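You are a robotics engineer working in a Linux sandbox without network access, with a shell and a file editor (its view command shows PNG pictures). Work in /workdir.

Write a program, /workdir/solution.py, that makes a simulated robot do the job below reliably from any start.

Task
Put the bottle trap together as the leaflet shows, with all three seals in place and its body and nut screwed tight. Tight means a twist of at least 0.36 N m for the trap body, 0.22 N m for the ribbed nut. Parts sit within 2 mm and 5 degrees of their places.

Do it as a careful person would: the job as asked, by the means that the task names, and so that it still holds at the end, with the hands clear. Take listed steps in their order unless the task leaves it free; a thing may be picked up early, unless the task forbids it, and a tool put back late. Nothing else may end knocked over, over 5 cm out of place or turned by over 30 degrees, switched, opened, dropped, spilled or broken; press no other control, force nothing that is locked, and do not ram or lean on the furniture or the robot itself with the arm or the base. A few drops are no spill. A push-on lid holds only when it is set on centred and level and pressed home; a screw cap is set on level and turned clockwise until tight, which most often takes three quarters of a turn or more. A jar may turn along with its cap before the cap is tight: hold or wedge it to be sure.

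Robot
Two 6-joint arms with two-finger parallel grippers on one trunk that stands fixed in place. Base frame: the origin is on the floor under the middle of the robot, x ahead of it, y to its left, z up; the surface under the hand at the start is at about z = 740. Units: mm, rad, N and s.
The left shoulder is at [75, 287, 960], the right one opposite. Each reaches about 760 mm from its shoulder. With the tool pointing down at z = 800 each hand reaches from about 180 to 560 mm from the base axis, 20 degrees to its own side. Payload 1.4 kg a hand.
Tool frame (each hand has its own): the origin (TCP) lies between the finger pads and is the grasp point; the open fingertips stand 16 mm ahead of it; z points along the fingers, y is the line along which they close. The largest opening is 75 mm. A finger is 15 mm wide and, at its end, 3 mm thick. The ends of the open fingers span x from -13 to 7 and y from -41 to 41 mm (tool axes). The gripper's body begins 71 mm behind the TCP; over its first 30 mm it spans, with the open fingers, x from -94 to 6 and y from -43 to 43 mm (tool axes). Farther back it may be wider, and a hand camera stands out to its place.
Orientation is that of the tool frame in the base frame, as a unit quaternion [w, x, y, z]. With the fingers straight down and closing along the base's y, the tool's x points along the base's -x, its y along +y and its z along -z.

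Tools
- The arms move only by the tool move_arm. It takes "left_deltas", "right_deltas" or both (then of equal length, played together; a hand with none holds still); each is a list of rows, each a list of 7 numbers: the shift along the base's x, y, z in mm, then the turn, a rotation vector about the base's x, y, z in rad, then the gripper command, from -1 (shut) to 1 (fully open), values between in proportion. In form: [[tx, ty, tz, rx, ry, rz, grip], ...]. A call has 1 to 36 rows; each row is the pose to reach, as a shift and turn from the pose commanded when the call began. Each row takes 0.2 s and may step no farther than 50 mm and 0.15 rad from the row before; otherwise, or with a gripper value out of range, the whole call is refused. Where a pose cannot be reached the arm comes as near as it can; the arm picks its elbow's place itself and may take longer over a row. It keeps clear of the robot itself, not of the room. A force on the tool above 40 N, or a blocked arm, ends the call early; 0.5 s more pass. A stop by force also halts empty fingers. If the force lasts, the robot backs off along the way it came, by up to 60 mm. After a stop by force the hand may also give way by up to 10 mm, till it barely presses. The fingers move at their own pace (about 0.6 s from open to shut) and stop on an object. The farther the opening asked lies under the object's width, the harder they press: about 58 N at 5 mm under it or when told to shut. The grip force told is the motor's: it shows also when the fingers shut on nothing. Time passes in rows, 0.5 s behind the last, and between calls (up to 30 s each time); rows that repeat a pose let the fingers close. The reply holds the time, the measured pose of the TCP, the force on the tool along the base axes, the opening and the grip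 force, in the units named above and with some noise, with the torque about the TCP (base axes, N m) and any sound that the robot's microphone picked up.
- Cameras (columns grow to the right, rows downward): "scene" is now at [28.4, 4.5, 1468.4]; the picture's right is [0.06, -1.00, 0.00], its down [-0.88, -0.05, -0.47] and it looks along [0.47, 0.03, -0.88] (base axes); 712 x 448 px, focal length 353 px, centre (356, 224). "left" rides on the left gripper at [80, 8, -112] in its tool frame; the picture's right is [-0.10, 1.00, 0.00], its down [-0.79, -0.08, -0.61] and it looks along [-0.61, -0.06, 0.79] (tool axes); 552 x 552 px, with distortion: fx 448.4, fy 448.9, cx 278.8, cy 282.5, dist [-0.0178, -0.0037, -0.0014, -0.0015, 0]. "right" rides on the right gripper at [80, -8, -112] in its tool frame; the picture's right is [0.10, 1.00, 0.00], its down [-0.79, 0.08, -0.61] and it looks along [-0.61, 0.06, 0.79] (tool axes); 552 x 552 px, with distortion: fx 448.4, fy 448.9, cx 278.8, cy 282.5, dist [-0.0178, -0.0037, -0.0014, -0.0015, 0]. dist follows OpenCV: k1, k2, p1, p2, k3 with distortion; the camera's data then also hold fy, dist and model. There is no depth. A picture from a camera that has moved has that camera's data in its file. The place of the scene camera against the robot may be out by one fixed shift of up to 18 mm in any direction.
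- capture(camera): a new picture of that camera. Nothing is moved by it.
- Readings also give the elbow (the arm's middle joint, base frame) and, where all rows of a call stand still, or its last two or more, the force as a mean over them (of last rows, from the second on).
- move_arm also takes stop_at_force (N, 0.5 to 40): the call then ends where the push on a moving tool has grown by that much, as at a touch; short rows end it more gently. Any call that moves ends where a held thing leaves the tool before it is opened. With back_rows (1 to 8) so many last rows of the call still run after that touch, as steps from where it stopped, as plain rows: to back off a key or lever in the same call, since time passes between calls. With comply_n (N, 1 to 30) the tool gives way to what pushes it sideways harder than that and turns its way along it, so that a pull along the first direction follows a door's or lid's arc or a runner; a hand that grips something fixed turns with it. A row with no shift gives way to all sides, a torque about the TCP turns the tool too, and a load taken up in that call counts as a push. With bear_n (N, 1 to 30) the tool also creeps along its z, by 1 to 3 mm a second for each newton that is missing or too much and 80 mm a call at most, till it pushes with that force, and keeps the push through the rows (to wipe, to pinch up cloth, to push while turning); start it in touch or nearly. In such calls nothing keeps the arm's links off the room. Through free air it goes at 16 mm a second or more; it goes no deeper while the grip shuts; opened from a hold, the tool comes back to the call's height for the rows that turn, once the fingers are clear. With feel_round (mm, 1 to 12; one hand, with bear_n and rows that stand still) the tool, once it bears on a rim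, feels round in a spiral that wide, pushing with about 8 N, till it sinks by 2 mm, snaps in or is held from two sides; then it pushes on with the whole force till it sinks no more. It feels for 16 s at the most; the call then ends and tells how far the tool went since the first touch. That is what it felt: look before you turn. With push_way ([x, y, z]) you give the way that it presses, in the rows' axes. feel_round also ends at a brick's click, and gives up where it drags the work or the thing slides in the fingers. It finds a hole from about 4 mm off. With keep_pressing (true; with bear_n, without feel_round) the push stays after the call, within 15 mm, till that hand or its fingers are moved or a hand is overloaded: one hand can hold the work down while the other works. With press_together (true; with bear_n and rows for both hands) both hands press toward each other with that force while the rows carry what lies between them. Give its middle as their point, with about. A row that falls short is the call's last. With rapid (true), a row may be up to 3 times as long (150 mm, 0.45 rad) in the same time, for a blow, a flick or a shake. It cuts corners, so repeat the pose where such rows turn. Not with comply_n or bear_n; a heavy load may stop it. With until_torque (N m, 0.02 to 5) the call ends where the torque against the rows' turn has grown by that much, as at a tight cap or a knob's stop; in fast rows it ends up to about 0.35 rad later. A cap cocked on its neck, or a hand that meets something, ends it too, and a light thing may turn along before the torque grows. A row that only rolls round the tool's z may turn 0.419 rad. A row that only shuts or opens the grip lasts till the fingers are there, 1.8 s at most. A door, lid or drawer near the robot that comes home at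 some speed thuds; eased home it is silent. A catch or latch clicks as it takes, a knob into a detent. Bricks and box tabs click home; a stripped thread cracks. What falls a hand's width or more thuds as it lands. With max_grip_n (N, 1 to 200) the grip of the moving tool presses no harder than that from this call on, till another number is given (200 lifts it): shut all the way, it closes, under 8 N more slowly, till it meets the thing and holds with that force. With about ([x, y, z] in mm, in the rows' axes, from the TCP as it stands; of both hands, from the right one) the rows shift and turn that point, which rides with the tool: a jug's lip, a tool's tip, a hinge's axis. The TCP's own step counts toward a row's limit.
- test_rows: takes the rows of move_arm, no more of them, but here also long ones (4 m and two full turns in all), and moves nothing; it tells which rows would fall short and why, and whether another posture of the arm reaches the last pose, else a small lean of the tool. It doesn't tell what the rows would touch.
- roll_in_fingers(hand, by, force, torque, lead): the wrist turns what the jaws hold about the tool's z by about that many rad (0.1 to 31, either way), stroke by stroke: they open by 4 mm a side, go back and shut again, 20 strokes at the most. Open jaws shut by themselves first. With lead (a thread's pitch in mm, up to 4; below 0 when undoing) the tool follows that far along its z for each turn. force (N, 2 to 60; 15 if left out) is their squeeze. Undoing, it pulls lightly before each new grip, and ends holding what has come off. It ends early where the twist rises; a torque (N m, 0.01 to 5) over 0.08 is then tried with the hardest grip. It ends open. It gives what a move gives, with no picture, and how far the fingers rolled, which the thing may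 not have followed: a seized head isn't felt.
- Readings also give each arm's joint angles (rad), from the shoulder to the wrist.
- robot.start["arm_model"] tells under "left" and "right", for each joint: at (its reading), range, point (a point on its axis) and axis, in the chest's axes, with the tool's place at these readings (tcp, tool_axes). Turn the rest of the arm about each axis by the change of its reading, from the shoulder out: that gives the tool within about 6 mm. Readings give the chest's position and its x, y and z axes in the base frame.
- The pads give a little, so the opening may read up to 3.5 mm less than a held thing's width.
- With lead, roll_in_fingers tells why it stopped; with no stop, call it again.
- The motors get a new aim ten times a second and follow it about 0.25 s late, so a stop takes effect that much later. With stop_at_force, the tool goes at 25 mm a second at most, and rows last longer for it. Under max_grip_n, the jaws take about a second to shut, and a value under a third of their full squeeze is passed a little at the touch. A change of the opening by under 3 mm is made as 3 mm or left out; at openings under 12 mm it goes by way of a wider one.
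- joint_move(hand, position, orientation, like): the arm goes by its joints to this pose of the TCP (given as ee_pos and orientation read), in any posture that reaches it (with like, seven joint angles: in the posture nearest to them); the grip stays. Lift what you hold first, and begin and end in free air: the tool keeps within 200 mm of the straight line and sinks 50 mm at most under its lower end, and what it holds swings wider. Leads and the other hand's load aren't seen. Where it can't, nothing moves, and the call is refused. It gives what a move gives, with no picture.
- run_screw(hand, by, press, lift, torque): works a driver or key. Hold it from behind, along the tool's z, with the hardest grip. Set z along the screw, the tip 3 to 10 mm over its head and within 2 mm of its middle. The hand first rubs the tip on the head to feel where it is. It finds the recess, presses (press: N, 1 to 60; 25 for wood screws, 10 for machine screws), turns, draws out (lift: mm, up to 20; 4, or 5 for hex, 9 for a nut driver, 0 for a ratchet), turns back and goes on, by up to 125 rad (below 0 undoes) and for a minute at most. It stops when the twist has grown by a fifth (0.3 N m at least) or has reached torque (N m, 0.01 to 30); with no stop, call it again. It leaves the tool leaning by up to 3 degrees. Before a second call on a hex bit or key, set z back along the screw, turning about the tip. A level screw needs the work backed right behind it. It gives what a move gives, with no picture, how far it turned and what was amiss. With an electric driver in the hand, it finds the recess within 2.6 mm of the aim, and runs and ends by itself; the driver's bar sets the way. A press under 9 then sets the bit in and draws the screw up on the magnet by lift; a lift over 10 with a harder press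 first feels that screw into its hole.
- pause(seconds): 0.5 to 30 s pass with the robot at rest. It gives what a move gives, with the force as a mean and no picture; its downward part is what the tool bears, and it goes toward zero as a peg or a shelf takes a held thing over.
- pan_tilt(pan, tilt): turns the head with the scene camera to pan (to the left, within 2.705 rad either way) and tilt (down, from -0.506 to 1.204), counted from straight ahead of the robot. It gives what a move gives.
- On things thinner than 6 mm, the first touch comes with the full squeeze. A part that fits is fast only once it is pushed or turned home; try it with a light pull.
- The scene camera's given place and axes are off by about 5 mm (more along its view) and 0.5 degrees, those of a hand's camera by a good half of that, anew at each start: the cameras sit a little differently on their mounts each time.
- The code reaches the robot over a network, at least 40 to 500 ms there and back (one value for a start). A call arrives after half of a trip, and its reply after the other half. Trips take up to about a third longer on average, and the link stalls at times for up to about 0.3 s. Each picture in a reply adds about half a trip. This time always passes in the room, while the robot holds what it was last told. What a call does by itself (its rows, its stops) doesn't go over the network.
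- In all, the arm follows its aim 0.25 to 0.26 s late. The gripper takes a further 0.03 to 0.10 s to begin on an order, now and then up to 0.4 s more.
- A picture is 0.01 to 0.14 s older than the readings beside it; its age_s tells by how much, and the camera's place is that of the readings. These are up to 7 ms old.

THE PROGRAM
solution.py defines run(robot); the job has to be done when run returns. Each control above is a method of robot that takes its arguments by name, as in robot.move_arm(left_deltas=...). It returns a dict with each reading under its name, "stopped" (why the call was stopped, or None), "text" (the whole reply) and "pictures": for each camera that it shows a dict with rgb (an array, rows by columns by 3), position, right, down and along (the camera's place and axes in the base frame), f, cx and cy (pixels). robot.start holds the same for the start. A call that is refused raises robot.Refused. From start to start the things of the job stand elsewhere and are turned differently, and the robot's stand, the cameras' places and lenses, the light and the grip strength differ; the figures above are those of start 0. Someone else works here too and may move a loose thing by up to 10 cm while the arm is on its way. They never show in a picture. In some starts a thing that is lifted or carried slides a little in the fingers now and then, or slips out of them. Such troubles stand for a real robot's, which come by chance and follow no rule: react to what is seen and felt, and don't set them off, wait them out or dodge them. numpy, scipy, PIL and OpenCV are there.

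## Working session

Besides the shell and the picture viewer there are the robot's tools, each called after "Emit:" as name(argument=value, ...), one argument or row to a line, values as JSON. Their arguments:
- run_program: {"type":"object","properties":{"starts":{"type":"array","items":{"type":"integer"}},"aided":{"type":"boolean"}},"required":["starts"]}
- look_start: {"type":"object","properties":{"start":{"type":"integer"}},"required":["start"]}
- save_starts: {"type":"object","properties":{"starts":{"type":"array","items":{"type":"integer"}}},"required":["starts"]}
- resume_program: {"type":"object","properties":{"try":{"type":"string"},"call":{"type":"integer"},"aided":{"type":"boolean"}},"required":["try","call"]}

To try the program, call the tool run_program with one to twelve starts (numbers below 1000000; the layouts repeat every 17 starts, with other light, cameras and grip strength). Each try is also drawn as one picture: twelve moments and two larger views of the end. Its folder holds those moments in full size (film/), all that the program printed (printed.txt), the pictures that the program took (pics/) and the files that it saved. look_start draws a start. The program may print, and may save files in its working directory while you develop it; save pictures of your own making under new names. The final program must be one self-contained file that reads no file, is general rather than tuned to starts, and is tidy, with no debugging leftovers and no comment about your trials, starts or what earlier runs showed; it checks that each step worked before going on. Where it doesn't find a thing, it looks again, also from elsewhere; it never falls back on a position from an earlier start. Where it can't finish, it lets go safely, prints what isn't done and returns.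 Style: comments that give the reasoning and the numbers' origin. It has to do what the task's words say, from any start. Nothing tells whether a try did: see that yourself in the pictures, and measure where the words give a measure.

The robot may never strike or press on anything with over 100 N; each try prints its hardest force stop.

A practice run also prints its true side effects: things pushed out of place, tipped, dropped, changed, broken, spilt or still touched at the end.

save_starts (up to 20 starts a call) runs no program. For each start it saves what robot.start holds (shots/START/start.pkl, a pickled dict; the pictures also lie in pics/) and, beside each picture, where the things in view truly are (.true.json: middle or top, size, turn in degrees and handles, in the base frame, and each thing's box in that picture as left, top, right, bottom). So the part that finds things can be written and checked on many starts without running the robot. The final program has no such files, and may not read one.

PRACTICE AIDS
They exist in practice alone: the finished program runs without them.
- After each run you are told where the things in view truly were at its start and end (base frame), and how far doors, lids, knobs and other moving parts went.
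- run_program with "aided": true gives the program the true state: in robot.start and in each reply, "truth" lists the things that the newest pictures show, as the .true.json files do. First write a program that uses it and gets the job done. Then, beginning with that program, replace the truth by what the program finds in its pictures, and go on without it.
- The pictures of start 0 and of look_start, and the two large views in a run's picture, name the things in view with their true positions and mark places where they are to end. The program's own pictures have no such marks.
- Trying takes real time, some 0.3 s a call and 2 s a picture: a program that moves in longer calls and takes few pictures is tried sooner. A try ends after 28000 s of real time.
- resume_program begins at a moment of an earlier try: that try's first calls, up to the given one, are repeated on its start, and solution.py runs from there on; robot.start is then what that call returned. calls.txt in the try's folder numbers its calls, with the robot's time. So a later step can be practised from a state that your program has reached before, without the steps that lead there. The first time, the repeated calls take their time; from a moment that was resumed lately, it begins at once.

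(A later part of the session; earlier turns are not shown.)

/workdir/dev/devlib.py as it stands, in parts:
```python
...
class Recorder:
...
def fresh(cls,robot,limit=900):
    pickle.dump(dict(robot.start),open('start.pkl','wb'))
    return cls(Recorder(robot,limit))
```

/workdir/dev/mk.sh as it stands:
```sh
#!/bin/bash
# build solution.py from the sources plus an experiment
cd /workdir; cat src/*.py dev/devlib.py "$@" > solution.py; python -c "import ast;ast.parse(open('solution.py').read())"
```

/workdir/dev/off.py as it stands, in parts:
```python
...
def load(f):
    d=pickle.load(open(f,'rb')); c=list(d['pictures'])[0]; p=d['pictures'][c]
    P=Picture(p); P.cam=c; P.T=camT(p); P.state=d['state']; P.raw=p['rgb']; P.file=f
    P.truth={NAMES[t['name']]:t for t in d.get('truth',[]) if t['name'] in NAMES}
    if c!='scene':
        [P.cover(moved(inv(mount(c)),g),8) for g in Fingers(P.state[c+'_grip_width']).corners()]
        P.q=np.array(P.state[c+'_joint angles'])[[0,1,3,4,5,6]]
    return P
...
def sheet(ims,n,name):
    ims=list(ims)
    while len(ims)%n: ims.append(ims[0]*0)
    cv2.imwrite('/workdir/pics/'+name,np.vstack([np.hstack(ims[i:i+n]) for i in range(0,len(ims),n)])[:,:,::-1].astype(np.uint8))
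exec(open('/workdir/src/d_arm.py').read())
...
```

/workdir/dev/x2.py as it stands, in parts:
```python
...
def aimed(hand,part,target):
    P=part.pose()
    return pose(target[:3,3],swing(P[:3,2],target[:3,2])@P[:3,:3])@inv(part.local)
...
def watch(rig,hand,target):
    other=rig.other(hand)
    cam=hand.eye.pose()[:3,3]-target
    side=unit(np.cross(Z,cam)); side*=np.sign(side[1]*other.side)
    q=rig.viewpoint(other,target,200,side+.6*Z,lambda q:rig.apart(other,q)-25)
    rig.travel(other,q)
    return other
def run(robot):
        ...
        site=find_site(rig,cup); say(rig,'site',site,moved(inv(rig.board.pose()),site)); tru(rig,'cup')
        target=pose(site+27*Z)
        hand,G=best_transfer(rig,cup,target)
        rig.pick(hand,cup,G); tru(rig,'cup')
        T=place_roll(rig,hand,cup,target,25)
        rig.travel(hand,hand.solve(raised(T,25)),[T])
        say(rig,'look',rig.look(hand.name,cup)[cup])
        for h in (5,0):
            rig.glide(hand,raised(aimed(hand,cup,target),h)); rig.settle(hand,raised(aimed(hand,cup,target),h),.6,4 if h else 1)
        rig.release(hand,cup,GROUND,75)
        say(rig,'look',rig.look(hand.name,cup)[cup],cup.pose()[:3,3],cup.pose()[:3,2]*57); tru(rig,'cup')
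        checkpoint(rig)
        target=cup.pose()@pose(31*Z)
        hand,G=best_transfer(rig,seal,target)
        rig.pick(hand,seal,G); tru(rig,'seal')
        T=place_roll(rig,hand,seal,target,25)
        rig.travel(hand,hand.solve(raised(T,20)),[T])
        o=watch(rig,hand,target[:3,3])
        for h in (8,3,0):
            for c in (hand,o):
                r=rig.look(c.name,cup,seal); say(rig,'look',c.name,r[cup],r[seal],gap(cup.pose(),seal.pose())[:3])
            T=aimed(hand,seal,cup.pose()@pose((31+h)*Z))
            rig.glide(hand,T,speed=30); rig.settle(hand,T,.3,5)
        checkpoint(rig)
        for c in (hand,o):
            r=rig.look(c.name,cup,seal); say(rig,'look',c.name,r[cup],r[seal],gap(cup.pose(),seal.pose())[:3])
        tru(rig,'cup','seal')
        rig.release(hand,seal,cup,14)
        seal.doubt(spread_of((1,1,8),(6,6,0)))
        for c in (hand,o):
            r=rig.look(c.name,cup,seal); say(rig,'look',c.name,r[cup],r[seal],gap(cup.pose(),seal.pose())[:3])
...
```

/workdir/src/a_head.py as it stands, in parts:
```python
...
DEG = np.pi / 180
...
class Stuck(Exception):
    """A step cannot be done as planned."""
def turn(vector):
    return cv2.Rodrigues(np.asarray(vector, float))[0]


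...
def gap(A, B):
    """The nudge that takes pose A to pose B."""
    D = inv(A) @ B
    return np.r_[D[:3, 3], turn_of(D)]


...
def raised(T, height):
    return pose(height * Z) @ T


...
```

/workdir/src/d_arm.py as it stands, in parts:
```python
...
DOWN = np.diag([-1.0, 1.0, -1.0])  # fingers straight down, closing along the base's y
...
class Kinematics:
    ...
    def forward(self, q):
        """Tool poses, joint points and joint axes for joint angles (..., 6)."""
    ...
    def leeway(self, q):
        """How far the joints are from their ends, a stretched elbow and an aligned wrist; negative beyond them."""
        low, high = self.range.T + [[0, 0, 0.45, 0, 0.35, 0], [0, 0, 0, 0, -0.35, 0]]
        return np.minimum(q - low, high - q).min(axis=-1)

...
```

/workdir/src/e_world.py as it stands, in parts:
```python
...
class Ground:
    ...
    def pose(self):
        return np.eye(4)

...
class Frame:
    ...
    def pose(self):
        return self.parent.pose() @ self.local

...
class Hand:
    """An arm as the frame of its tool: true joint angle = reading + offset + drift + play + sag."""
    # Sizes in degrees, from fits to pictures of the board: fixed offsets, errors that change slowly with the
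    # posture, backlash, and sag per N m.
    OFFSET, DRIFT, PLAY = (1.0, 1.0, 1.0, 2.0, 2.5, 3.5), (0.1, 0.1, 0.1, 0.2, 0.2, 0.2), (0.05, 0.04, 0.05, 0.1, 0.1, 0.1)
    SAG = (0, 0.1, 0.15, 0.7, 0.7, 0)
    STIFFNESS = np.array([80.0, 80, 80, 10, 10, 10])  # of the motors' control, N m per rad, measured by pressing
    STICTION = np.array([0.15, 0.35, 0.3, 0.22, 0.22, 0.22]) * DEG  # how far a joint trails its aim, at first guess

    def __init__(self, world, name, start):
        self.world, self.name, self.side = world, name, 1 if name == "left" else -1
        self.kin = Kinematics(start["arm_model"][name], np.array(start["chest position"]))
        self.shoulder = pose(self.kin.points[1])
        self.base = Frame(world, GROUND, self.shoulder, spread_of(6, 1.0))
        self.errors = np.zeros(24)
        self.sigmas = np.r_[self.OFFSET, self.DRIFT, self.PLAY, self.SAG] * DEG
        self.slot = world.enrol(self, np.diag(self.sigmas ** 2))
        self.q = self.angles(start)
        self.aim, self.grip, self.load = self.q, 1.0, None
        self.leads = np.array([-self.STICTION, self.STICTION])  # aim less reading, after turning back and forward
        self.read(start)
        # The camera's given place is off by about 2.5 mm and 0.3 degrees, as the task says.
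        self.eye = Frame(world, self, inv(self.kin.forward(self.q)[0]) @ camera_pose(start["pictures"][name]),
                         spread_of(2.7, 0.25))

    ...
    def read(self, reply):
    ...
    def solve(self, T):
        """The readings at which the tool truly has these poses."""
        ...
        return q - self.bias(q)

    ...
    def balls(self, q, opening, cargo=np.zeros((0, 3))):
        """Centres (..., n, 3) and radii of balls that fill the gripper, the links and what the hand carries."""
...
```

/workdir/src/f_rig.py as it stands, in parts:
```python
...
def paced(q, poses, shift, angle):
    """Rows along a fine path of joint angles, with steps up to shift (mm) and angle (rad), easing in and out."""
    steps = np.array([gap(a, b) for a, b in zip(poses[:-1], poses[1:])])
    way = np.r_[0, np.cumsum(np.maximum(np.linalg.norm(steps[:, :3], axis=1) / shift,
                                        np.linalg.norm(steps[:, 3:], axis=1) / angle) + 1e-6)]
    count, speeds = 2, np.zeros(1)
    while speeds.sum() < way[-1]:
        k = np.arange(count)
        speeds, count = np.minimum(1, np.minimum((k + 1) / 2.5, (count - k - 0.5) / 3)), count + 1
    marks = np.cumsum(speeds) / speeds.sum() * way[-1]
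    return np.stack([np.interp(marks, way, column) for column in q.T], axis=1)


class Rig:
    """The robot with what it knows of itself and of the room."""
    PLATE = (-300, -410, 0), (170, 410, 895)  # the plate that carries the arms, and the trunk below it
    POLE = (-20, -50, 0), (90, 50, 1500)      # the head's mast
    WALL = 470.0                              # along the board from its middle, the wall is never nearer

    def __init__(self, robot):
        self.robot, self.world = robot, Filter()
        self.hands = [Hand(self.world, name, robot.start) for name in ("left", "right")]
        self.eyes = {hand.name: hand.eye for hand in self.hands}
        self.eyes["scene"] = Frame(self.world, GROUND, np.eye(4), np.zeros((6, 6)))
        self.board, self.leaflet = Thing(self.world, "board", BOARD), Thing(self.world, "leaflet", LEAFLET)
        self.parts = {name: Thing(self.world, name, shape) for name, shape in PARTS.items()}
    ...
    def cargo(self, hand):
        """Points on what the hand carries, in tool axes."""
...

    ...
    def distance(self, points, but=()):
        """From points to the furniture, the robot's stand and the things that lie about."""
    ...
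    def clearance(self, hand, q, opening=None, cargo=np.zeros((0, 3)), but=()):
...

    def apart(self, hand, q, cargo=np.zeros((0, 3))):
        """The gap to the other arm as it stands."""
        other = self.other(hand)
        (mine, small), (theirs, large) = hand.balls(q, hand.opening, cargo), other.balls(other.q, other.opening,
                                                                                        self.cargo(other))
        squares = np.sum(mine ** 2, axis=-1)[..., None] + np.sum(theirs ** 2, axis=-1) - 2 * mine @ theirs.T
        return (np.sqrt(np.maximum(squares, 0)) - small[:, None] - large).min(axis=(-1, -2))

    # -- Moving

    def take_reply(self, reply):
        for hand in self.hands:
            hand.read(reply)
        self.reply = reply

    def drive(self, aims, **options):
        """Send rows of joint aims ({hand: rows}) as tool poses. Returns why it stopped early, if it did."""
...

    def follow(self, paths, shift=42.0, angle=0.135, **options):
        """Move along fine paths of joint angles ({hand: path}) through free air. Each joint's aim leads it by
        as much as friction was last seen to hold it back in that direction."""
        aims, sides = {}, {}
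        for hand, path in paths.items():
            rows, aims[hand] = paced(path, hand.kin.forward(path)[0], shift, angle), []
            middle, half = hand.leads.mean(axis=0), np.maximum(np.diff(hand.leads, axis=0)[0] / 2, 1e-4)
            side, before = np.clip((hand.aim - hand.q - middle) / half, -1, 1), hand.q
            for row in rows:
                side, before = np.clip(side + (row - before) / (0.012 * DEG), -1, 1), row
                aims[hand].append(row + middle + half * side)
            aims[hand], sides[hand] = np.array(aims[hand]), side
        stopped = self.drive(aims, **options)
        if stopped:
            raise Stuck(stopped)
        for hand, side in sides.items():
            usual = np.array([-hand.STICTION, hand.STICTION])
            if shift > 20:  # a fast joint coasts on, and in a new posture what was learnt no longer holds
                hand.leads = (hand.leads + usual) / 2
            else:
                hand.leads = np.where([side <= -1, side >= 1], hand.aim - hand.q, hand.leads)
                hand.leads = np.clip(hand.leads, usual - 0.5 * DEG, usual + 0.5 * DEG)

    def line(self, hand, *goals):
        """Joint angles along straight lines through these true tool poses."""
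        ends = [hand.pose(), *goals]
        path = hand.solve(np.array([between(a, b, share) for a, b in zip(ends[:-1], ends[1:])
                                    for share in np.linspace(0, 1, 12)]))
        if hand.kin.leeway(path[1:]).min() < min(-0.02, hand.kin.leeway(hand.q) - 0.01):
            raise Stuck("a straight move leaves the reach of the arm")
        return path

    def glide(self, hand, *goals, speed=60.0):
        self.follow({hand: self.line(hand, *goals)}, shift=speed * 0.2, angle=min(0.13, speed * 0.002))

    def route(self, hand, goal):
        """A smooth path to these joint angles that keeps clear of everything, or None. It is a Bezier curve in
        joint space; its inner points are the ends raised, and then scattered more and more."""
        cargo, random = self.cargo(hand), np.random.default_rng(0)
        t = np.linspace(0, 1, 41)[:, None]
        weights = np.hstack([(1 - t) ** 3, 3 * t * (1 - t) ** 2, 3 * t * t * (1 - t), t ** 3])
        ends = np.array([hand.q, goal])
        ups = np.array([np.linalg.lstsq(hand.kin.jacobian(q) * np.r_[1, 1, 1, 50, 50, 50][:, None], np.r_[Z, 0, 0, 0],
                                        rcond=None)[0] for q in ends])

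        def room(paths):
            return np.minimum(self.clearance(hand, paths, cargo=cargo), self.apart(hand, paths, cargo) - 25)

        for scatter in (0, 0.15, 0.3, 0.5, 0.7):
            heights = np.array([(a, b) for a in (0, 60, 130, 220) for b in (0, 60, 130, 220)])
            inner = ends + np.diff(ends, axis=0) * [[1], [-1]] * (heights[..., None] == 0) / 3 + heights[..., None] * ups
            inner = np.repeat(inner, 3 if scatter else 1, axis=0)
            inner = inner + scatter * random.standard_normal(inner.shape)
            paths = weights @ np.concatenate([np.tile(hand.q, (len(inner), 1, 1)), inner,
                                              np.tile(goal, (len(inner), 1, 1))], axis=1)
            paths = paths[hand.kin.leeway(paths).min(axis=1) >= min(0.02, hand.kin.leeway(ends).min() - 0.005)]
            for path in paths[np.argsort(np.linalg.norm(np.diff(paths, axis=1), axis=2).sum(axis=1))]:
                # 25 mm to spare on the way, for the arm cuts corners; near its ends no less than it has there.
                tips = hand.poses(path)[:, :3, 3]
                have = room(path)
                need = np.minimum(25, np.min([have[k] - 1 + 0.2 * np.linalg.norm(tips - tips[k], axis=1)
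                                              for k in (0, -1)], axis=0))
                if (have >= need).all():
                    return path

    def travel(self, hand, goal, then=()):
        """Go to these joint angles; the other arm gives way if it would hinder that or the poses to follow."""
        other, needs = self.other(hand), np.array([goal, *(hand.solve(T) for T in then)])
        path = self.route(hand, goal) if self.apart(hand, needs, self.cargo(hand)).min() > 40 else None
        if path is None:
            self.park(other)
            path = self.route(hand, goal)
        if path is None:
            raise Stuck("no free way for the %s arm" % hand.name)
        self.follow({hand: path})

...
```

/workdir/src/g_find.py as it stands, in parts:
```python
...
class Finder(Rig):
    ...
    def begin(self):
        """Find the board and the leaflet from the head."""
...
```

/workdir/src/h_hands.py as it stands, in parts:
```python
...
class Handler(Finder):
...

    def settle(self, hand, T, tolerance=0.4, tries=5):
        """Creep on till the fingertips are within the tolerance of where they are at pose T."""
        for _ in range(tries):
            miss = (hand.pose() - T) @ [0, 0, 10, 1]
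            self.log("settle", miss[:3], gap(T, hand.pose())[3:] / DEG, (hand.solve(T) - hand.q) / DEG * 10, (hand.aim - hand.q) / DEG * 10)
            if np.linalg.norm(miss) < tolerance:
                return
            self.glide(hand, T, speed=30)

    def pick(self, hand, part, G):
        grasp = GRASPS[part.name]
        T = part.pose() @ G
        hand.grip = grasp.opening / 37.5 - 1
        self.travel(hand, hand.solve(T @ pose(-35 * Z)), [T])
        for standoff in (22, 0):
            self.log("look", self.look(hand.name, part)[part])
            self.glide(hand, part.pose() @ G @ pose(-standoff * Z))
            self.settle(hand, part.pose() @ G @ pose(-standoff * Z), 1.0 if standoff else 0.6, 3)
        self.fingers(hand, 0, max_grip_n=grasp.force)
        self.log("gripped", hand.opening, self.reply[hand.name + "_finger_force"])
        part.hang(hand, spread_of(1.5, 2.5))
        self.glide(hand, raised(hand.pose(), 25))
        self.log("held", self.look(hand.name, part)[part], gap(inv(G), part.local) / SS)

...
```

```bash
cd /workdir; cat > dev/x3.py <<'E'
def run(robot):
    rig=fresh(Handler,robot,200)
    rig.begin()
    out=[]; rng=np.random.default_rng(1)
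    for h in rig.hands: rig.travel(h,h.solve(pose([350,h.side*230,880],DOWN if h.side>0 else turn(Z*.7)@turn(Y*-.5)@DOWN)))
    base={h:h.pose() for h in rig.hands}
    F=np.array([.07,.3,.2,.12,.08,.12])*DEG
    for trial in range(18):
        mode=trial%3
        d=np.r_[rng.uniform(-15,15,2),0]
        T={h:pose(d)@base[h] for h in rig.hands}
        rig.follow({h:rig.line(h,raised(T[h],20)) for h in rig.hands})
        trim={h:np.zeros(6) for h in rig.hands}; side={h:np.zeros(6) for h in rig.hands}
        for k,hs in enumerate([(15,9,3,0),(5,5,0),(5,5,0),(5,5,0),(-3,-6,-9)]):
            aims={}
            for h in rig.hands:
                rows=h.solve(np.array([raised(T[h],z) for z in hs])); before=h.q; A=[]
                if mode==2 and k:
                    rows=rows.copy(); 
                for r in rows:
                    side[h]=np.clip(side[h]+(r-before)/(.1*DEG),-1,1); before=r
                    A.append(r+trim[h]+F*side[h]*(mode>0))
                aims[h]=np.array(A)
                if mode==2: aims[h][-2,5]+=2.5*DEG
            rig.drive(aims)
            for h in rig.hands:
                G=raised(T[h],hs[-1]); trim[h]+=.6*(h.solve(G)-h.q)
                out.append((mode,k,h.name,(h.pose()-G)@[0,0,10,1],gap(G,h.pose())[3:]/DEG))
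    pickle.dump(out,open('out.pkl','wb'))
E
dev/mk.sh dev/x3.py
```

```text
(no output)
```

Emit:
run_program(
  starts=[9,12,13,4],
  aided=true,
)

```text
start 9: the program ran to its end; ended at 165 s after 113 calls; force stops 0; side effects: none; picture: runs/013_start9/film.png
truly, at the start (base frame, mm): trap cup middle [518.0, 172.0, 777.0], turned 156.0 degrees; cup seal middle [371.0, 85.0, 761.0], turned -84.0 degrees; dip tube middle [399.0, 20.0, 798.0], turned -100.0 degrees; cone washer middle [392.0, -135.0, 763.0], turned -84.0 degrees; inlet pipe middle [524.0, -272.0, 791.0], turned -16.0 degrees; flat washer middle [400.0, -224.0, 761.0], turned -84.0 degrees; trap body middle [380.0, 222.0, 776.0], turned 125.0 degrees; ribbed nut middle [560.0, -89.0, 759.0], turned 81.0 degrees; trap parts board middle [431.0, -25.0, 752.0], turned -84.0 degrees
truly, at the end (base frame, mm): trap cup middle [518.0, 172.0, 777.0], turned 156.0 degrees; cup seal middle [371.0, 85.0, 761.0], turned -84.0 degrees; dip tube middle [399.0, 20.0, 798.0], turned -100.0 degrees; cone washer middle [392.0, -135.0, 763.0], turned -84.0 degrees; inlet pipe middle [524.0, -272.0, 791.0], turned -16.0 degrees; flat washer middle [400.0, -224.0, 761.0], turned -84.0 degrees; trap body middle [380.0, 222.0, 776.0], turned 125.0 degrees; ribbed nut middle [560.0, -89.0, 759.0], turned 81.0 degrees; trap parts board middle [431.0, -25.0, 752.0], turned -84.0 degrees

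start 12: the program ran to its end; ended at 139 s after 113 calls; force stops 0; side effects: none; picture: runs/013_start12/film.png
truly, at the start (base frame, mm): trap cup middle [539.0, 19.0, 777.0], turned 159.0 degrees; cup seal middle [387.0, 121.0, 761.0], turned -82.0 degrees; dip tube middle [553.0, 124.0, 798.0], turned 149.0 degrees; cone washer middle [419.0, -97.0, 763.0], turned -82.0 degrees; inlet pipe middle [371.0, -262.0, 791.0], turned -132.0 degrees; flat washer middle [433.0, -186.0, 761.0], turned -82.0 degrees; trap body middle [389.0, 241.0, 776.0], turned -178.0 degrees; ribbed nut middle [338.0, -115.0, 759.0], turned -141.0 degrees; trap parts board middle [454.0, 14.0, 752.0], turned -82.0 degrees
truly, at the end (base frame, mm): trap cup middle [539.0, 19.0, 777.0], turned 159.0 degrees; cup seal middle [387.0, 121.0, 761.0], turned -82.0 degrees; dip tube middle [553.0, 124.0, 798.0], turned 149.0 degrees; cone washer middle [419.0, -97.0, 763.0], turned -82.0 degrees; inlet pipe middle [371.0, -262.0, 791.0], turned -132.0 degrees; flat washer middle [433.0, -186.0, 761.0], turned -82.0 degrees; trap body middle [389.0, 241.0, 776.0], turned -178.0 degrees; ribbed nut middle [338.0, -115.0, 759.0], turned -141.0 degrees; trap parts board middle [454.0, 14.0, 752.0], turned -82.0 degrees

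start 13: the program crashed; ended at 10 s after 5 calls; force stops 0; side effects: none; picture: runs/013_start13/film.png
truly, at the start (base frame, mm): trap cup middle [397.0, 102.0, 777.0], turned -68.0 degrees; cup seal middle [403.0, 213.0, 761.0], turned -92.0 degrees; dip tube middle [543.0, 111.0, 798.0], turned 164.0 degrees; cone washer middle [396.0, -7.0, 763.0], turned -92.0 degrees; inlet pipe middle [576.0, -29.0, 791.0], turned 153.0 degrees; flat washer middle [393.0, -97.0, 761.0], turned -92.0 degrees; trap body middle [564.0, 287.0, 776.0], turned -40.0 degrees; ribbed nut middle [496.0, 45.0, 759.0], turned 168.0 degrees; trap parts board middle [450.0, 96.0, 752.0], turned -92.0 degrees
truly, at the end (base frame, mm): trap cup middle [397.0, 102.0, 777.0], turned -68.0 degrees; cup seal middle [403.0, 213.0, 761.0], turned -92.0 degrees; dip tube middle [543.0, 111.0, 798.0], turned 164.0 degrees; cone washer middle [396.0, -7.0, 763.0], turned -92.0 degrees; inlet pipe middle [576.0, -29.0, 791.0], turned 153.0 degrees; flat washer middle [393.0, -97.0, 761.0], turned -92.0 degrees; trap body middle [564.0, 287.0, 776.0], turned -40.0 degrees; ribbed nut middle [496.0, 45.0, 759.0], turned 168.0 degrees; trap parts board middle [450.0, 96.0, 752.0], turned -92.0 degrees
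Traceback (most recent call last):
  File "solution.py", line 1398, in run
    for h in rig.hands: rig.travel(h,h.solve(pose([350,h.side*230,880],DOWN if h.side>0 else turn(Z*.7)@turn(Y*-.5)@DOWN)))
                        ~~~~~~~~~~^^^^^^^^^^^^^^^^^^^^^^^^^^^^^^^^^^^^^^^^^^^^^^^^^^^^^^^^^^^^^^^^^^^^^^^^^^^^^^^^^^^^^^^^^
  File "solution.py", line 993, in travel
    raise Stuck("no free way for the %s arm" % hand.name)
<run_path>.Stuck: no free way for the right arm

start 4: the program crashed; ended at 10 s after 5 calls; force stops 0; side effects: none; picture: runs/013_start4/film.png
truly, at the start (base frame, mm): trap cup middle [513.0, 58.0, 777.0], turned -72.0 degrees; cup seal middle [410.0, 199.0, 761.0], turned -94.0 degrees; dip tube middle [583.0, 277.0, 798.0], turned -157.0 degrees; cone washer middle [394.0, -21.0, 763.0], turned -94.0 degrees; inlet pipe middle [360.0, 66.0, 791.0], turned -160.0 degrees; flat washer middle [387.0, -110.0, 761.0], turned -94.0 degrees; trap body middle [391.0, 322.0, 776.0], turned 107.0 degrees; ribbed nut middle [316.0, -46.0, 759.0], turned 156.0 degrees; trap parts board middle [451.0, 81.0, 752.0], turned -94.0 degrees
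truly, at the end (base frame, mm): trap cup middle [513.0, 58.0, 777.0], turned -72.0 degrees; cup seal middle [410.0, 199.0, 761.0], turned -94.0 degrees; dip tube middle [583.0, 277.0, 798.0], turned -157.0 degrees; cone washer middle [394.0, -21.0, 763.0], turned -94.0 degrees; inlet pipe middle [360.0, 66.0, 791.0], turned -160.0 degrees; flat washer middle [387.0, -110.0, 761.0], turned -94.0 degrees; trap body middle [391.0, 322.0, 776.0], turned 107.0 degrees; ribbed nut middle [316.0, -46.0, 759.0], turned 156.0 degrees; trap parts board middle [451.0, 81.0, 752.0], turned -94.0 degrees
Traceback (most recent call last):
  File "solution.py", line 1398, in run
    for h in rig.hands: rig.travel(h,h.solve(pose([350,h.side*230,880],DOWN if h.side>0 else turn(Z*.7)@turn(Y*-.5)@DOWN)))
                        ~~~~~~~~~~^^^^^^^^^^^^^^^^^^^^^^^^^^^^^^^^^^^^^^^^^^^^^^^^^^^^^^^^^^^^^^^^^^^^^^^^^^^^^^^^^^^^^^^^^
  File "solution.py", line 993, in travel
    raise Stuck("no free way for the %s arm" % hand.name)
<run_path>.Stuck: no free way for the right arm
```

```bash
cd /workdir; python - <<'E'
import pickle,glob,numpy as np
np.set_printoptions(precision=2,suppress=True,linewidth=200)
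O=sum([pickle.load(open(f,'rb')) for f in glob.glob('runs/013_*/out.pkl')],[])
for m in range(3):
    for k in range(5):
        E=np.array([o[3][:3] for o in O if o[:2]==(m,k)]); R=np.array([o[4] for o in O if o[:2]==(m,k)])
        print(m,k,len(E),'mean',E.mean(0),'rms',np.sqrt((E**2).mean(0)),'P(lat<.5)',(np.hypot(E[:,0],E[:,1])<.5).mean().round(2),'rot',np.sqrt((R**2).mean(0)))
E
```

```text
0 0 24 mean [0.79 0.03 2.22] rms [0.89 0.52 2.26] P(lat<.5) 0.12 rot [0.15 0.27 0.17]
0 1 24 mean [0.56 0.04 0.82] rms [0.78 0.42 0.96] P(lat<.5) 0.17 rot [0.13 0.21 0.1 ]
0 2 24 mean [0.17 0.04 0.37] rms [0.51 0.32 0.65] P(lat<.5) 0.71 rot [0.09 0.14 0.13]
0 3 24 mean [-0.02 -0.11 -0.07] rms [0.5  0.42 0.61] P(lat<.5) 0.46 rot [0.12 0.13 0.11]
0 4 24 mean [-0.29  0.04  0.28] rms [0.53 0.4  0.63] P(lat<.5) 0.46 rot [0.12 0.12 0.14]
1 0 24 mean [-0.44  0.01 -0.1 ] rms [0.58 0.55 0.6 ] P(lat<.5) 0.38 rot [0.1  0.17 0.13]
1 1 24 mean [ 0.19 -0.04  0.14] rms [0.52 0.4  0.65] P(lat<.5) 0.42 rot [0.11 0.2  0.1 ]
1 2 24 mean [-0.12  0.23  0.05] rms [0.54 0.57 0.55] P(lat<.5) 0.42 rot [0.14 0.18 0.15]
1 3 24 mean [ 0.14 -0.05  0.03] rms [0.72 0.45 0.52] P(lat<.5) 0.25 rot [0.09 0.14 0.12]
1 4 24 mean [-0.38  0.02 -0.14] rms [0.58 0.38 0.51] P(lat<.5) 0.42 rot [0.1  0.16 0.1 ]
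2 0 24 mean [-0.61  0.02 -0.65] rms [0.86 0.59 0.85] P(lat<.5) 0.17 rot [0.13 0.26 0.31]
2 1 24 mean [ 0.4  -0.06  0.64] rms [0.66 0.35 0.81] P(lat<.5) 0.38 rot [0.13 0.19 0.18]
2 2 24 mean [-0.02 -0.04 -0.1 ] rms [0.62 0.57 0.49] P(lat<.5) 0.17 rot [0.12 0.19 0.27]
2 3 24 mean [0.06 0.18 0.28] rms [0.54 0.68 0.57] P(lat<.5) 0.21 rot [0.12 0.15 0.27]
2 4 24 mean [-0.78 -0.16 -0.79] rms [0.96 0.49 0.98] P(lat<.5) 0.12 rot [0.13 0.29 0.22]
```

```bash
cd /workdir; python - <<'E'
s=open('src/f_rig.py').read()
old=s[s.index('    def follow(self'):s.index('    def line(self')]
new='''    def follow(self, paths, shift=42.0, angle=0.135, free=True, **options):
        """Move along fine paths of joint angles ({hand: path}). Each joint's aim leads it by what friction holds
        it back, and by a trim for the load, which is learnt from how the moves through free air end."""
        aims = {}
        for hand, path in paths.items():
            rows, aims[hand] = paced(path, hand.kin.forward(path)[0], shift, angle), []
            for step, row in zip(np.diff(np.vstack([hand.q, rows]), axis=0), rows):
                hand.way = np.clip(hand.way + step / (0.1 * DEG), -1, 1)
                aims[hand].append(row + hand.trim + hand.way * hand.FRICTION)
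        stopped = self.drive(aims, **options)
        if stopped:
            raise Stuck(stopped)
        for hand, path in paths.items():
            if free:
                hand.trim = np.clip(0.9 * hand.trim + (0.2 if shift > 20 else 0.4) * (path[-1] - hand.q), -DEG, DEG)

'''
s=s.replace(old,new)
s=s.replace('''    count, speeds = 2, np.zeros(1)
    while speeds.sum() < way[-1]:
        k = np.arange(count)
        speeds, count = np.minimum(1, np.minimum((k + 1) / 2.5, (count - k - 0.5) / 3)), count + 1
''','''    count, speeds = 1, np.zeros(1)
    while speeds.sum() < way[-1]:
        k = np.arange(count)  # no step under 3.5 mm: the arm does not answer to very small ones
        speeds, count = np.clip(np.minimum((k + 1) / 2.5, (count - k - 0.5) / 3), min(1, 3.5 / shift), 1), count + 1
''')
s=s.replace('''    def glide(self, hand, *goals, speed=60.0):
        self.follow({hand: self.line(hand, *goals)}, shift=speed * 0.2, angle=min(0.13, speed * 0.002))
''','''    def glide(self, hand, *goals, speed=60.0, **options):
        self.follow({hand: self.line(hand, *goals)}, shift=speed * 0.2, angle=min(0.13, speed * 0.002), **options)
''')
open('src/f_rig.py','w').write(s)
s=open('src/e_world.py').read()
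s=s.replace('''    STICTION = np.array([0.15, 0.35, 0.3, 0.22, 0.22, 0.22]) * DEG  # how far a joint trails its aim, at first guess
''','''    FRICTION = np.array([0.07, 0.28, 0.18, 0.12, 0.08, 0.12]) * DEG  # how far a joint trails its aim, from step tests
''').replace('''        self.leads = np.array([-self.STICTION, self.STICTION])  # aim less reading, after turning back and forward
''','''        self.way, self.trim = np.zeros(6), np.zeros(6)  # which way each joint last turned; what its aim lacks
''')
open('src/e_world.py','w').write(s)
E
cat > dev/rp.py <<'E'
# offline: replay the replies of a run
import glob,pickle,sys,time
for _f in sorted(glob.glob('/workdir/src/*.py'))+['/workdir/dev/devlib.py']: exec(compile(open(_f).read(),_f,'exec'))
def LOG(*a): print(*[round(float(x),2) if isinstance(x,(float,np.floating)) else x for x in a])
def replies(p):
    f=open('/workdir/runs/%s/replies.pkl'%p,'rb'); L=[]
    while True:
        try: L.append(pickle.load(f))
        except EOFError: return L
class Replay:
    class Refused(Exception): pass
    def __init__(s,run): s.L=replies(run); s.start=s.L[0][2]; s.k=0
    def __getattr__(s,name):
        def call(**kw):
            s.k+=1
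            assert s.L[s.k][0]==name,(s.k,name,s.L[s.k][0])
            return s.L[s.k][2]
        return call
def sheet(ims,n,name):
    ims=list(ims)
    while len(ims)%n: ims.append(ims[0]*0)
    cv2.imwrite('/workdir/pics/'+name,np.vstack([np.hstack(ims[i:i+n]) for i in range(0,len(ims),n)])[:,:,::-1].astype(np.uint8))
Rig.look=_look
E
cat > dev/t15.py <<'E'
exec(open('/workdir/dev/rp.py').read())
rig=Handler(Recorder(Replay('013_start13'),keep=False))
rig.begin(); L,R=rig.hands
rig.travel(L,L.solve(pose([350,230,880],DOWN)))
print(rig.board.pose()[:3,3],rig.leaflet.pose()[:3,3],R.q)
g=R.solve(pose([350,-230,880],turn(Z*.7)@turn(Y*-.5)@DOWN))
P=np.linspace(R.q,g,11)
print(g,rig.clearance(R,P),rig.apart(R,P),R.kin.leeway(P)*100)
E
python dev/t15.py
```

```text
[461.8 106.  750. ] [699.9 138.7 740.4] [-0.1 -0.1  1.9  1.4  1.6 -0.1]
[ 0.2 -0.1  2.3  0.4  1.3 -0.5] [-27.5 -21.3 -14.3  -7.6  -7.7  -7.8  -7.8  -7.7  -7.4  -7.1  -6.7] [436.2 425.5 414.9 402.4 389.9 377.5 365.2 353.2 341.4 330.  319. ] [17.8 26.9 36.1 45.3 54.4 63.6 72.7 81.9 81.1 77.2 73.2]
```

```bash
cd /workdir; python - <<'E'
s=open('src/f_rig.py').read()
s=s.replace("WALL = 470.0 ","WALL = 505.0 ")
old=s[s.index('    def apart(self'):s.index('    # -- Moving')]
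new='''    def gaps_to_other(self, hand, centres, radii):
        """From balls of one arm to the other arm as it stands."""
        other = self.other(hand)
        theirs, large = other.balls(other.q, other.opening, self.cargo(other))
        squares = np.sum(centres ** 2, axis=-1)[..., None] + np.sum(theirs ** 2, axis=-1) - 2 * centres @ theirs.T
        return (np.sqrt(np.maximum(squares, 0)) - large).min(axis=-1) - radii

    def apart(self, hand, q):
        return self.gaps_to_other(hand, *hand.balls(q, hand.opening, self.cargo(hand))).min(axis=-1)

'''
s=s.replace(old,new)
s=s.replace('''
        def room(paths):
            return np.minimum(self.clearance(hand, paths, cargo=cargo), self.apart(hand, paths, cargo) - 25)

''','')
old=s[s.index('                # 25 mm to spare'):s.index('    def travel(self')]
new='''                # 25 mm to spare on the way, for the arm cuts corners; near its ends no less than it has there.
                centres, radii = hand.balls(path, max(hand.opening, 37.5 * (hand.grip + 1)), cargo)
                have = np.minimum(self.distance(centres) - radii, self.gaps_to_other(hand, centres, radii) - 15)
                need = np.min([np.minimum(have[k], 12) - 1 + 0.12 * np.linalg.norm(centres - centres[k], axis=-1)
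                               for k in (0, -1)], axis=0)
                if (have >= np.minimum(need, 25)).all():
                    return path

'''
s=s.replace(old,new)
s=s.replace("self.apart(hand, needs, self.cargo(hand)).min()","self.apart(hand, needs).min()")
open('src/f_rig.py','w').write(s)
s=open('src/h_hands.py').read()
old=s[s.index('    def settle(self'):s.index('    def pick(self')]
new='''    def settle(self, hand, T, tolerance=0.6, tries=4, back=Z):
        """Go to pose T. Every move ends about 0.5 mm off by chance, so hop back and in till one ends near enough."""
        self.glide(hand, T)
        for _ in range(tries):
            miss = ((hand.pose() - T) @ [0, 0, 10, 1])[:3]
            self.log("settle", miss)
            if np.linalg.norm(miss * [1, 1, 0.6]) < tolerance:
                return
            self.glide(hand, pose(6 * back) @ T, T, speed=40)

'''
s=s.replace(old,new)
s=s.replace('''            self.glide(hand, part.pose() @ G @ pose(-standoff * Z))
            self.settle(hand, part.pose() @ G @ pose(-standoff * Z), 1.0 if standoff else 0.6, 3)
''','''            self.settle(hand, part.pose() @ G @ pose(-standoff * Z), 2.0 if standoff else 0.8, back=-T[:3, 2])
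''')
open('src/h_hands.py','w').write(s)
s=open('dev/x2.py').read()
s=s.replace("target,200,side+.6*Z,lambda q:rig.apart(other,q)-25","target,255,side+.6*Z,lambda q:rig.apart(other,q)-15")
s=s.replace("rig.glide(hand,raised(aimed(hand,cup,target),h)); rig.settle(hand,raised(aimed(hand,cup,target),h),.6,4 if h else 1)","rig.glide(hand,raised(aimed(hand,cup,target),h-1),free=h>0)")
s=s.replace("rig.glide(hand,T,speed=30); rig.settle(hand,T,.3,5)","rig.settle(hand,T,.5 if h<1 else 1,6)")
s=s.replace("for h in (8,3,0):","for h in (6,0):")
open('dev/x2.py','w').write(s)
E
dev/mk.sh dev/x2.py
```

```text
(no output)
```

Emit:
run_program(
  starts=[9,12,13,4],
  aided=true,
)

```text
start 9: the program ran to its end; ended at 114 s after 64 calls; force stops 0; side effects: none; picture: runs/014_start9/film.png
truly, at the start (base frame, mm): trap cup middle [518.0, 172.0, 777.0], turned 156.0 degrees; cup seal middle [371.0, 85.0, 761.0], turned -84.0 degrees; dip tube middle [399.0, 20.0, 798.0], turned -100.0 degrees; cone washer middle [392.0, -135.0, 763.0], turned -84.0 degrees; inlet pipe middle [524.0, -272.0, 791.0], turned -16.0 degrees; flat washer middle [400.0, -224.0, 761.0], turned -84.0 degrees; trap body middle [380.0, 222.0, 776.0], turned 125.0 degrees; ribbed nut middle [560.0, -89.0, 759.0], turned 81.0 degrees; trap parts board middle [431.0, -25.0, 752.0], turned -84.0 degrees
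truly, at the end (base frame, mm): trap cup middle [486.0, 233.0, 777.0], turned 164.0 degrees; cup seal middle [344.0, -73.0, 752.0], turned 110.0 degrees; dip tube middle [399.0, 20.0, 798.0], turned -100.0 degrees; cone washer middle [392.0, -135.0, 763.0], turned -84.0 degrees; inlet pipe middle [524.0, -272.0, 791.0], turned -16.0 degrees; flat washer middle [400.0, -224.0, 761.0], turned -84.0 degrees; trap body middle [380.0, 222.0, 776.0], turned 125.0 degrees; ribbed nut middle [560.0, -89.0, 759.0], turned 81.0 degrees; trap parts board middle [431.0, -25.0, 752.0], turned -84.0 degrees; trap leaflet middle [786.0, -70.0, 873.0], turned -100.0 degrees

start 12: the program ran to its end; ended at 71 s after 55 calls; force stops 0; side effects: none; picture: runs/014_start12/film.png
truly, at the start (base frame, mm): trap cup middle [539.0, 19.0, 777.0], turned 159.0 degrees; cup seal middle [387.0, 121.0, 761.0], turned -82.0 degrees; dip tube middle [553.0, 124.0, 798.0], turned 149.0 degrees; cone washer middle [419.0, -97.0, 763.0], turned -82.0 degrees; inlet pipe middle [371.0, -262.0, 791.0], turned -132.0 degrees; flat washer middle [433.0, -186.0, 761.0], turned -82.0 degrees; trap body middle [389.0, 241.0, 776.0], turned -178.0 degrees; ribbed nut middle [338.0, -115.0, 759.0], turned -141.0 degrees; trap parts board middle [454.0, 14.0, 752.0], turned -82.0 degrees
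truly, at the end (base frame, mm): trap cup middle [368.0, -6.0, 777.0], turned 140.0 degrees; cup seal middle [366.0, -4.0, 801.0], turned 41.0 degrees; dip tube middle [553.0, 124.0, 798.0], turned 149.0 degrees; cone washer middle [419.0, -97.0, 763.0], turned -82.0 degrees; inlet pipe middle [371.0, -262.0, 791.0], turned -132.0 degrees; flat washer middle [433.0, -186.0, 761.0], turned -82.0 degrees; trap body middle [389.0, 241.0, 777.0], turned -178.0 degrees; ribbed nut middle [338.0, -115.0, 759.0], turned -141.0 degrees; trap parts board middle [454.0, 14.0, 752.0], turned -82.0 degrees; trap leaflet middle [772.0, 9.0, 873.0], turned -94.0 degrees

start 13: the program ran to its end; ended at 107 s after 64 calls; force stops 0; side effects: none; picture: runs/014_start13/film.png
truly, at the start (base frame, mm): trap cup middle [397.0, 102.0, 777.0], turned -68.0 degrees; cup seal middle [403.0, 213.0, 761.0], turned -92.0 degrees; dip tube middle [543.0, 111.0, 798.0], turned 164.0 degrees; cone washer middle [396.0, -7.0, 763.0], turned -92.0 degrees; inlet pipe middle [576.0, -29.0, 791.0], turned 153.0 degrees; flat washer middle [393.0, -97.0, 761.0], turned -92.0 degrees; trap body middle [564.0, 287.0, 776.0], turned -40.0 degrees; ribbed nut middle [496.0, 45.0, 759.0], turned 168.0 degrees; trap parts board middle [450.0, 96.0, 752.0], turned -92.0 degrees
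truly, at the end (base frame, mm): trap cup middle [362.0, 331.0, 777.0], turned -40.0 degrees; cup seal middle [361.0, 331.0, 794.0], turned 80.0 degrees; dip tube middle [543.0, 111.0, 798.0], turned 164.0 degrees; inlet pipe middle [576.0, -29.0, 791.0], turned 153.0 degrees; flat washer middle [393.0, -97.0, 761.0], turned -92.0 degrees; trap body middle [564.0, 287.0, 776.0], turned -40.0 degrees; trap parts board middle [450.0, 96.0, 752.0], turned -92.0 degrees; trap leaflet middle [776.0, 120.0, 873.0], turned -96.0 degrees

start 4: the program ran to its end; ended at 86 s after 63 calls; force stops 0; side effects: none; picture: runs/014_start4/film.png
truly, at the start (base frame, mm): trap cup middle [513.0, 58.0, 777.0], turned -72.0 degrees; cup seal middle [410.0, 199.0, 761.0], turned -94.0 degrees; dip tube middle [583.0, 277.0, 798.0], turned -157.0 degrees; cone washer middle [394.0, -21.0, 763.0], turned -94.0 degrees; inlet pipe middle [360.0, 66.0, 791.0], turned -160.0 degrees; flat washer middle [387.0, -110.0, 761.0], turned -94.0 degrees; trap body middle [391.0, 322.0, 776.0], turned 107.0 degrees; ribbed nut middle [316.0, -46.0, 759.0], turned 156.0 degrees; trap parts board middle [451.0, 81.0, 752.0], turned -94.0 degrees
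truly, at the end (base frame, mm): trap cup middle [493.0, 108.0, 777.0], turned -70.0 degrees; cup seal middle [493.0, 108.0, 794.0], turned 69.0 degrees; dip tube middle [583.0, 277.0, 798.0], turned -157.0 degrees; cone washer middle [394.0, -21.0, 763.0], turned -94.0 degrees; inlet pipe middle [360.0, 66.0, 791.0], turned -160.0 degrees; flat washer middle [387.0, -110.0, 761.0], turned -94.0 degrees; trap body middle [391.0, 322.0, 776.0], turned 107.0 degrees; ribbed nut middle [316.0, -46.0, 759.0], turned 156.0 degrees; trap parts board middle [451.0, 81.0, 752.0], turned -94.0 degrees; trap leaflet middle [746.0, -41.0, 873.0], turned -95.0 degrees
```

```bash
cd /workdir; for s in 9 12 13 4; do echo == $s; grep -v settle runs/014_start$s/log.txt | cut -c1-170; done
```

```text
== 9
[15 22/36] site [340.7 -73.  750. ] [ 40. -90.   0.]
[15 22/36] TRUTH cup [518.0, 172.0, 777.0] tilt 0 yaw 156.0 @15;
[15 22/36] plan cup 1.0 left 0.0
[17 26/42] look 0.0
[19 28/46] look 0.0
[25 42/80] gripped 0.0 24.9
[27 43/85] held 0.0 [-3.8  2.9 12.7  0.8  1.1  0. ]
[27 43/85] TRUTH cup [486.0, 233.0, 777.0] tilt 0 yaw 164.0 @27;
[27 43/85] place ease 1.0
[30 54/103] look 0.0
[35 62/113] look 0.0 [340.4 -72.3 775.1] [-0.1 -0.3 57. ]
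[35 62/113] TRUTH cup [486.0, 233.0, 777.0] tilt 0 yaw 164.0 @35;
[35 62/113] CHECKPOINT
[35 62/113] plan seal 0.87 right 0.0
[38 72/126] look 0.8
[40 74/131] look 0.78
[46 85/145] gripped 3.1 19.0
[48 86/150] held 0.74 [-1.2 -0.2  3.1  1.7  0.6  0.1]
[48 86/150] TRUTH seal [369.0, 84.0, 786.0] tilt 1 yaw -85.0 @48;
[48 86/150] place ease 0.86
[51 98/177] look right 0.0 0.78 [-0.2 -0.4 51. ]
[52 98/181] look left 0.0 0.96 [ 0.8 -0.1 51.7]
[56 104/195] look right 0.0 0.79 [-0.6  0.  38.3]
[57 104/198] look left 0.0 0.95 [-0.6  0.3 38. ]
[58 108/202] CHECKPOINT
[59 108/204] look right 0.0 0.79 [-0.2 -0.1 31. ]
[60 108/207] look left 0.0 0.95 [-0.4 -0.1 31.1]
[60 108/207] TRUTH cup [486.0, 233.0, 777.0] tilt 0 yaw 164.0 @60; seal [344.0, -73.0, 805.0] tilt 0 yaw 110.0 @60;
[63 112/214] look right 0.0 0.0 [-0.4 -0.3 30.8]
[64 112/216] look left 0.0 0.0 [-0.4 -0.3 30.9]
[64 112/216] TRUTH cup [486.0, 233.0, 777.0] tilt 0 yaw 164.0 @64; seal [344.0, -73.0, 752.0] tilt 0 yaw 110.0 @64;
[64 112/216] CHECKPOINT
== 12
[15 22/36] site [363.5   8.3 750. ] [  0. -90.   0.]
[15 22/36] TRUTH cup [539.0, 19.0, 777.0] tilt 0 yaw 159.0 @15;
[15 22/36] plan cup 0.87 left -30.0
[17 25/42] look 0.65
[19 27/45] look 0.59
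[21 30/52] gripped 58.6 16.7
[23 32/57] held 0.57 [ 3.  -0.8 -0.9 -0.4 -0.4 -0.2]
[23 32/57] TRUTH cup [537.0, 20.0, 796.0] tilt 1 yaw 159.0 @23;
[23 32/57] place ease 1.0
[25 34/63] look 0.56
[30 40/76] look 0.65 [363.1   8.  778. ] [ 0.   0.4 57. ]
[30 40/76] TRUTH cup [365.0, -1.0, 777.0] tilt 0 yaw 140.0 @30;
[30 40/76] CHECKPOINT
[30 40/76] plan seal 1.0 left 0.0
[32 44/82] look 0.94
[34 45/85] look 0.95
[36 48/90] gripped 3.0 25.6
[38 50/96] held 0.94 [ 0.7  0.2  3.1 -2.3 -0.3 -0. ]
[38 50/96] TRUTH seal [387.0, 122.0, 785.0] tilt 2 yaw -82.0 @38;
[38 50/96] place ease 0.93
[41 59/116] look left 0.59 0.88 [ 2.5 -3.8 50.7]
[42 59/119] look right 0.64 0.91 [ 2.6 -3.9 50.6]
[45 62/127] look left 0.59 0.9 [ 1.3 -0.3 36.5]
[46 62/129] look right 0.54 0.88 [ 1.4 -0.2 36.5]
[49 67/139] CHECKPOINT
[50 67/141] look left 0.55 0.94 [ 0.6  0.2 31.1]
[51 67/144] look right 0.55 0.85 [ 0.6  0.2 31.1]
[51 67/144] TRUTH cup [364.0, -1.0, 777.0] tilt 0 yaw 140.0 @51; seal [364.0, -1.0, 808.0] tilt 0 yaw 40.0 @51;
[54 71/152] look left 0.0 0.91 [-3.1  1.5 25.1]
[55 71/153] look right 0.0 0.75 [-3.   1.5 24.6]
[55 71/153] TRUTH cup [368.0, -6.0, 777.0] tilt 0 yaw 140.0 @55; seal [366.0, -4.0, 801.0] tilt 16 yaw 41.0 @55;
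[55 71/153] CHECKPOINT
== 13
[16 28/43] site [366.  333.4 750. ] [-230.  -90.    0.]
[16 28/43] TRUTH cup [397.0, 102.0, 777.0] tilt 0 yaw -68.0 @16;
[16 28/43] plan cup 1.0 left 0.0
[18 32/52] look 0.55
[20 35/56] look 0.53
[23 41/68] gripped 58.8 16.3
[25 43/75] held 0.48 [-0.   0.3  0.8  0.3  0.   0.2]
[25 43/75] TRUTH cup [395.0, 101.0, 799.0] tilt 1 yaw -68.0 @25;
[25 43/75] place ease 1.0
[27 47/83] look 0.51
[32 54/99] look 0.55 [364.8 332.7 779.5] [-0.3 -0.5 57. ]
[32 54/99] TRUTH cup [366.0, 330.0, 777.0] tilt 0 yaw -41.0 @32;
[32 54/99] CHECKPOINT
[32 54/99] plan seal 1.0 left 0.0
[34 60/108] look 0.89
[36 62/111] look 0.88
[42 73/126] gripped 3.1 22.4
[44 75/132] held 0.87 [ 0.4 -0.3  3.3  3.9 -1.6 -0.1]
[44 75/132] TRUTH seal [403.0, 212.0, 787.0] tilt 4 yaw -93.0 @44;
[44 75/132] place ease 1.0
[47 86/157] look left 0.56 0.74 [-1.4 -0.6 51.6]
[48 86/160] look right 0.57 0.74 [-1.4 -0.6 51.6]
[50 89/166] look left 0.58 0.75 [-0.3  0.4 38.3]
[51 89/168] look right 0.56 0.88 [-0.3  0.4 38.5]
[58 101/197] CHECKPOINT
[59 101/199] look left 0.54 0.83 [-1.1 -2.  30.7]
[60 101/202] look right 0.55 0.84 [-1.  -1.9 30.9]
[60 101/202] TRUTH cup [366.0, 330.0, 777.0] tilt 1 yaw -40.0 @60; seal [364.0, 329.0, 807.0] tilt 1 yaw 79.0 @60;
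[63 106/214] look left 0.0 0.6 [-3.8 -2.  22.9]
[64 106/216] look right 0.0 0.0 [-3.8 -2.  22.9]
[64 106/216] TRUTH cup [362.0, 331.0, 777.0] tilt 0 yaw -40.0 @64; seal [361.0, 331.0, 794.0] tilt 0 yaw 80.0 @64;
[64 106/216] CHECKPOINT
== 4
[16 25/42] site [500.6 101.8 750. ] [-30.  40.   0.]
[16 25/42] TRUTH cup [513.0, 58.0, 777.0] tilt 0 yaw -72.0 @16;
[16 25/42] plan cup 0.93 left -15.0
[18 28/47] look 0.59
[20 30/50] look 0.57
[25 37/62] gripped 59.2 15.7
[27 39/67] held 0.55 [-0.5 -0.4  0.9 -0.2  0.5  0.2]
[27 39/67] TRUTH cup [511.0, 56.0, 800.0] tilt 0 yaw -72.0 @27;
[27 39/67] place ease 1.0
[29 41/73] look 0.55
[34 47/84] look 0.61 [500.5 102.1 777.8] [-0.1  0.1 57. ]
[34 47/84] TRUTH cup [493.0, 108.0, 777.0] tilt 0 yaw -70.0 @34;
[34 47/84] CHECKPOINT
[34 47/85] plan seal 1.0 left 0.0
[36 51/92] look 0.85
[38 52/95] look 0.84
[41 58/104] gripped 2.9 22.3
[43 59/109] held 0.8 [-0.3 -0.  -1.  -0.9 -0.4 -0.2]
[43 59/109] TRUTH seal [410.0, 200.0, 785.0] tilt 1 yaw -95.0 @43;
[43 59/109] place ease 1.0
[46 70/133] look left 0.58 0.68 [-1.8 -2.  51.3]
[47 70/136] look right 0.6 0.83 [-2.1 -2.2 51.7]
[49 72/142] look left 0.5 0.72 [-0.5  1.8 37.4]
[50 72/143] look right 0.57 0.71 [-0.6  1.8 37.6]
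[57 82/164] CHECKPOINT
[58 82/166] look left 0.44 0.82 [ 0.6 -0.1 30.8]
[59 82/168] look right 0.57 0.69 [ 0.5 -0.  30.5]
[59 82/168] TRUTH cup [493.0, 108.0, 777.0] tilt 0 yaw -70.0 @59; seal [493.0, 107.0, 807.0] tilt 0 yaw 69.0 @59;
[62 86/173] look left 0.56 0.83 [-0.1  0.4 17.1]
[63 86/175] look right 0.62 0.68 [-0.1  0.3 16.5]
[63 86/175] TRUTH cup [493.0, 108.0, 777.0] tilt 0 yaw -70.0 @63; seal [493.0, 108.0, 794.0] tilt 0 yaw 69.0 @63;
[63 86/175] CHECKPOINT
```

```bash
cd /workdir; grep settle runs/014_start{13,4}/log.txt | cut -d: -f2 | tr '\n' ' '; cat > dev/ov.py <<'E'
import sys,cv2,numpy as np
# ov.py run n1 n2 ... [crop] : sheet of overlays
run=sys.argv[1]; ims=[]
for a in sys.argv[2:]:
    n,*c=a.split(':'); im=cv2.imread(f'/workdir/runs/{run}/o{int(n):03d}.jpg')
    if c:
        x,y,w=map(int,c[0].split(',')); im=im[y:y+w,x:x+w]
    im=cv2.resize(im,(500,500),interpolation=cv2.INTER_AREA); cv2.putText(im,n,(5,20),0,.7,(0,255,255),2); ims.append(im)
while len(ims)%3 and len(ims)>3: ims.append(ims[0]*0)
cv2.imwrite('/workdir/pics/a.png',np.vstack([np.hstack(ims[i:i+3]) for i in range(0,len(ims),3)]))
E
python dev/ov.py 014_start12 34:250,300,600 38:250,300,600 50:200,300,650 51:300,100,500 54:200,300,650 55:300,100,500
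```

```text
[19 35/55] settle [-0.2  0.5  0.1] [21 37/59] settle [-1.2  0.5  1.5] [22 38/61] settle [-0.  -0.3  0.1] [35 62/110] settle [-0.5  0.6  0.2] [37 65/115] settle [-0.8  0.5  0.6] [38 66/117] settle [ 1.9 -1.1  1.5] [39 68/118] settle [-1.3  0.4 -1.1] [40 69/120] settle [-1.5  0.6 -1.2] [49 89/164] settle [-0.1 -0.1  1.5] [52 92/172] settle [-0.9 -0.2  0.1] [53 93/177] settle [2.  0.3 0.7] [54 95/180] settle [-1.5  0.8  1.3] [55 96/184] settle [0.7 1.  0.1] [56 98/188] settle [1.1 0.2 0.3] [57 99/192] settle [-1.2 -0.8  0.9] [19 30/49] settle [1.4 0.5 0.5] [21 31/52] settle [ 1.4 -0.1  3. ] [22 33/54] settle [ 0.8 -0.4 -0. ] [23 34/56] settle [-2.3  1.3 -3.5] [24 35/58] settle [ 0.6  0.2 -0.5] [37 52/94] settle [-1.5  0.1 -0. ] [39 54/98] settle [ 2.3 -0.7  2.5] [40 56/99] settle [-0.4  0.2  0.3] [48 72/140] settle [ 0.9 -0.   0.5] [51 74/146] settle [-0.1  1.5 -0.8] [52 76/149] settle [-0.2 -0.6  1.3] [53 77/152] settle [-1.2 -0.2 -1.6] [54 78/155] settle [0.3 0.3 0.6] [55 80/158] settle [-0.8 -0.1  0.4] [56 81/161] settle [0.4 0.5 1. ] 
```

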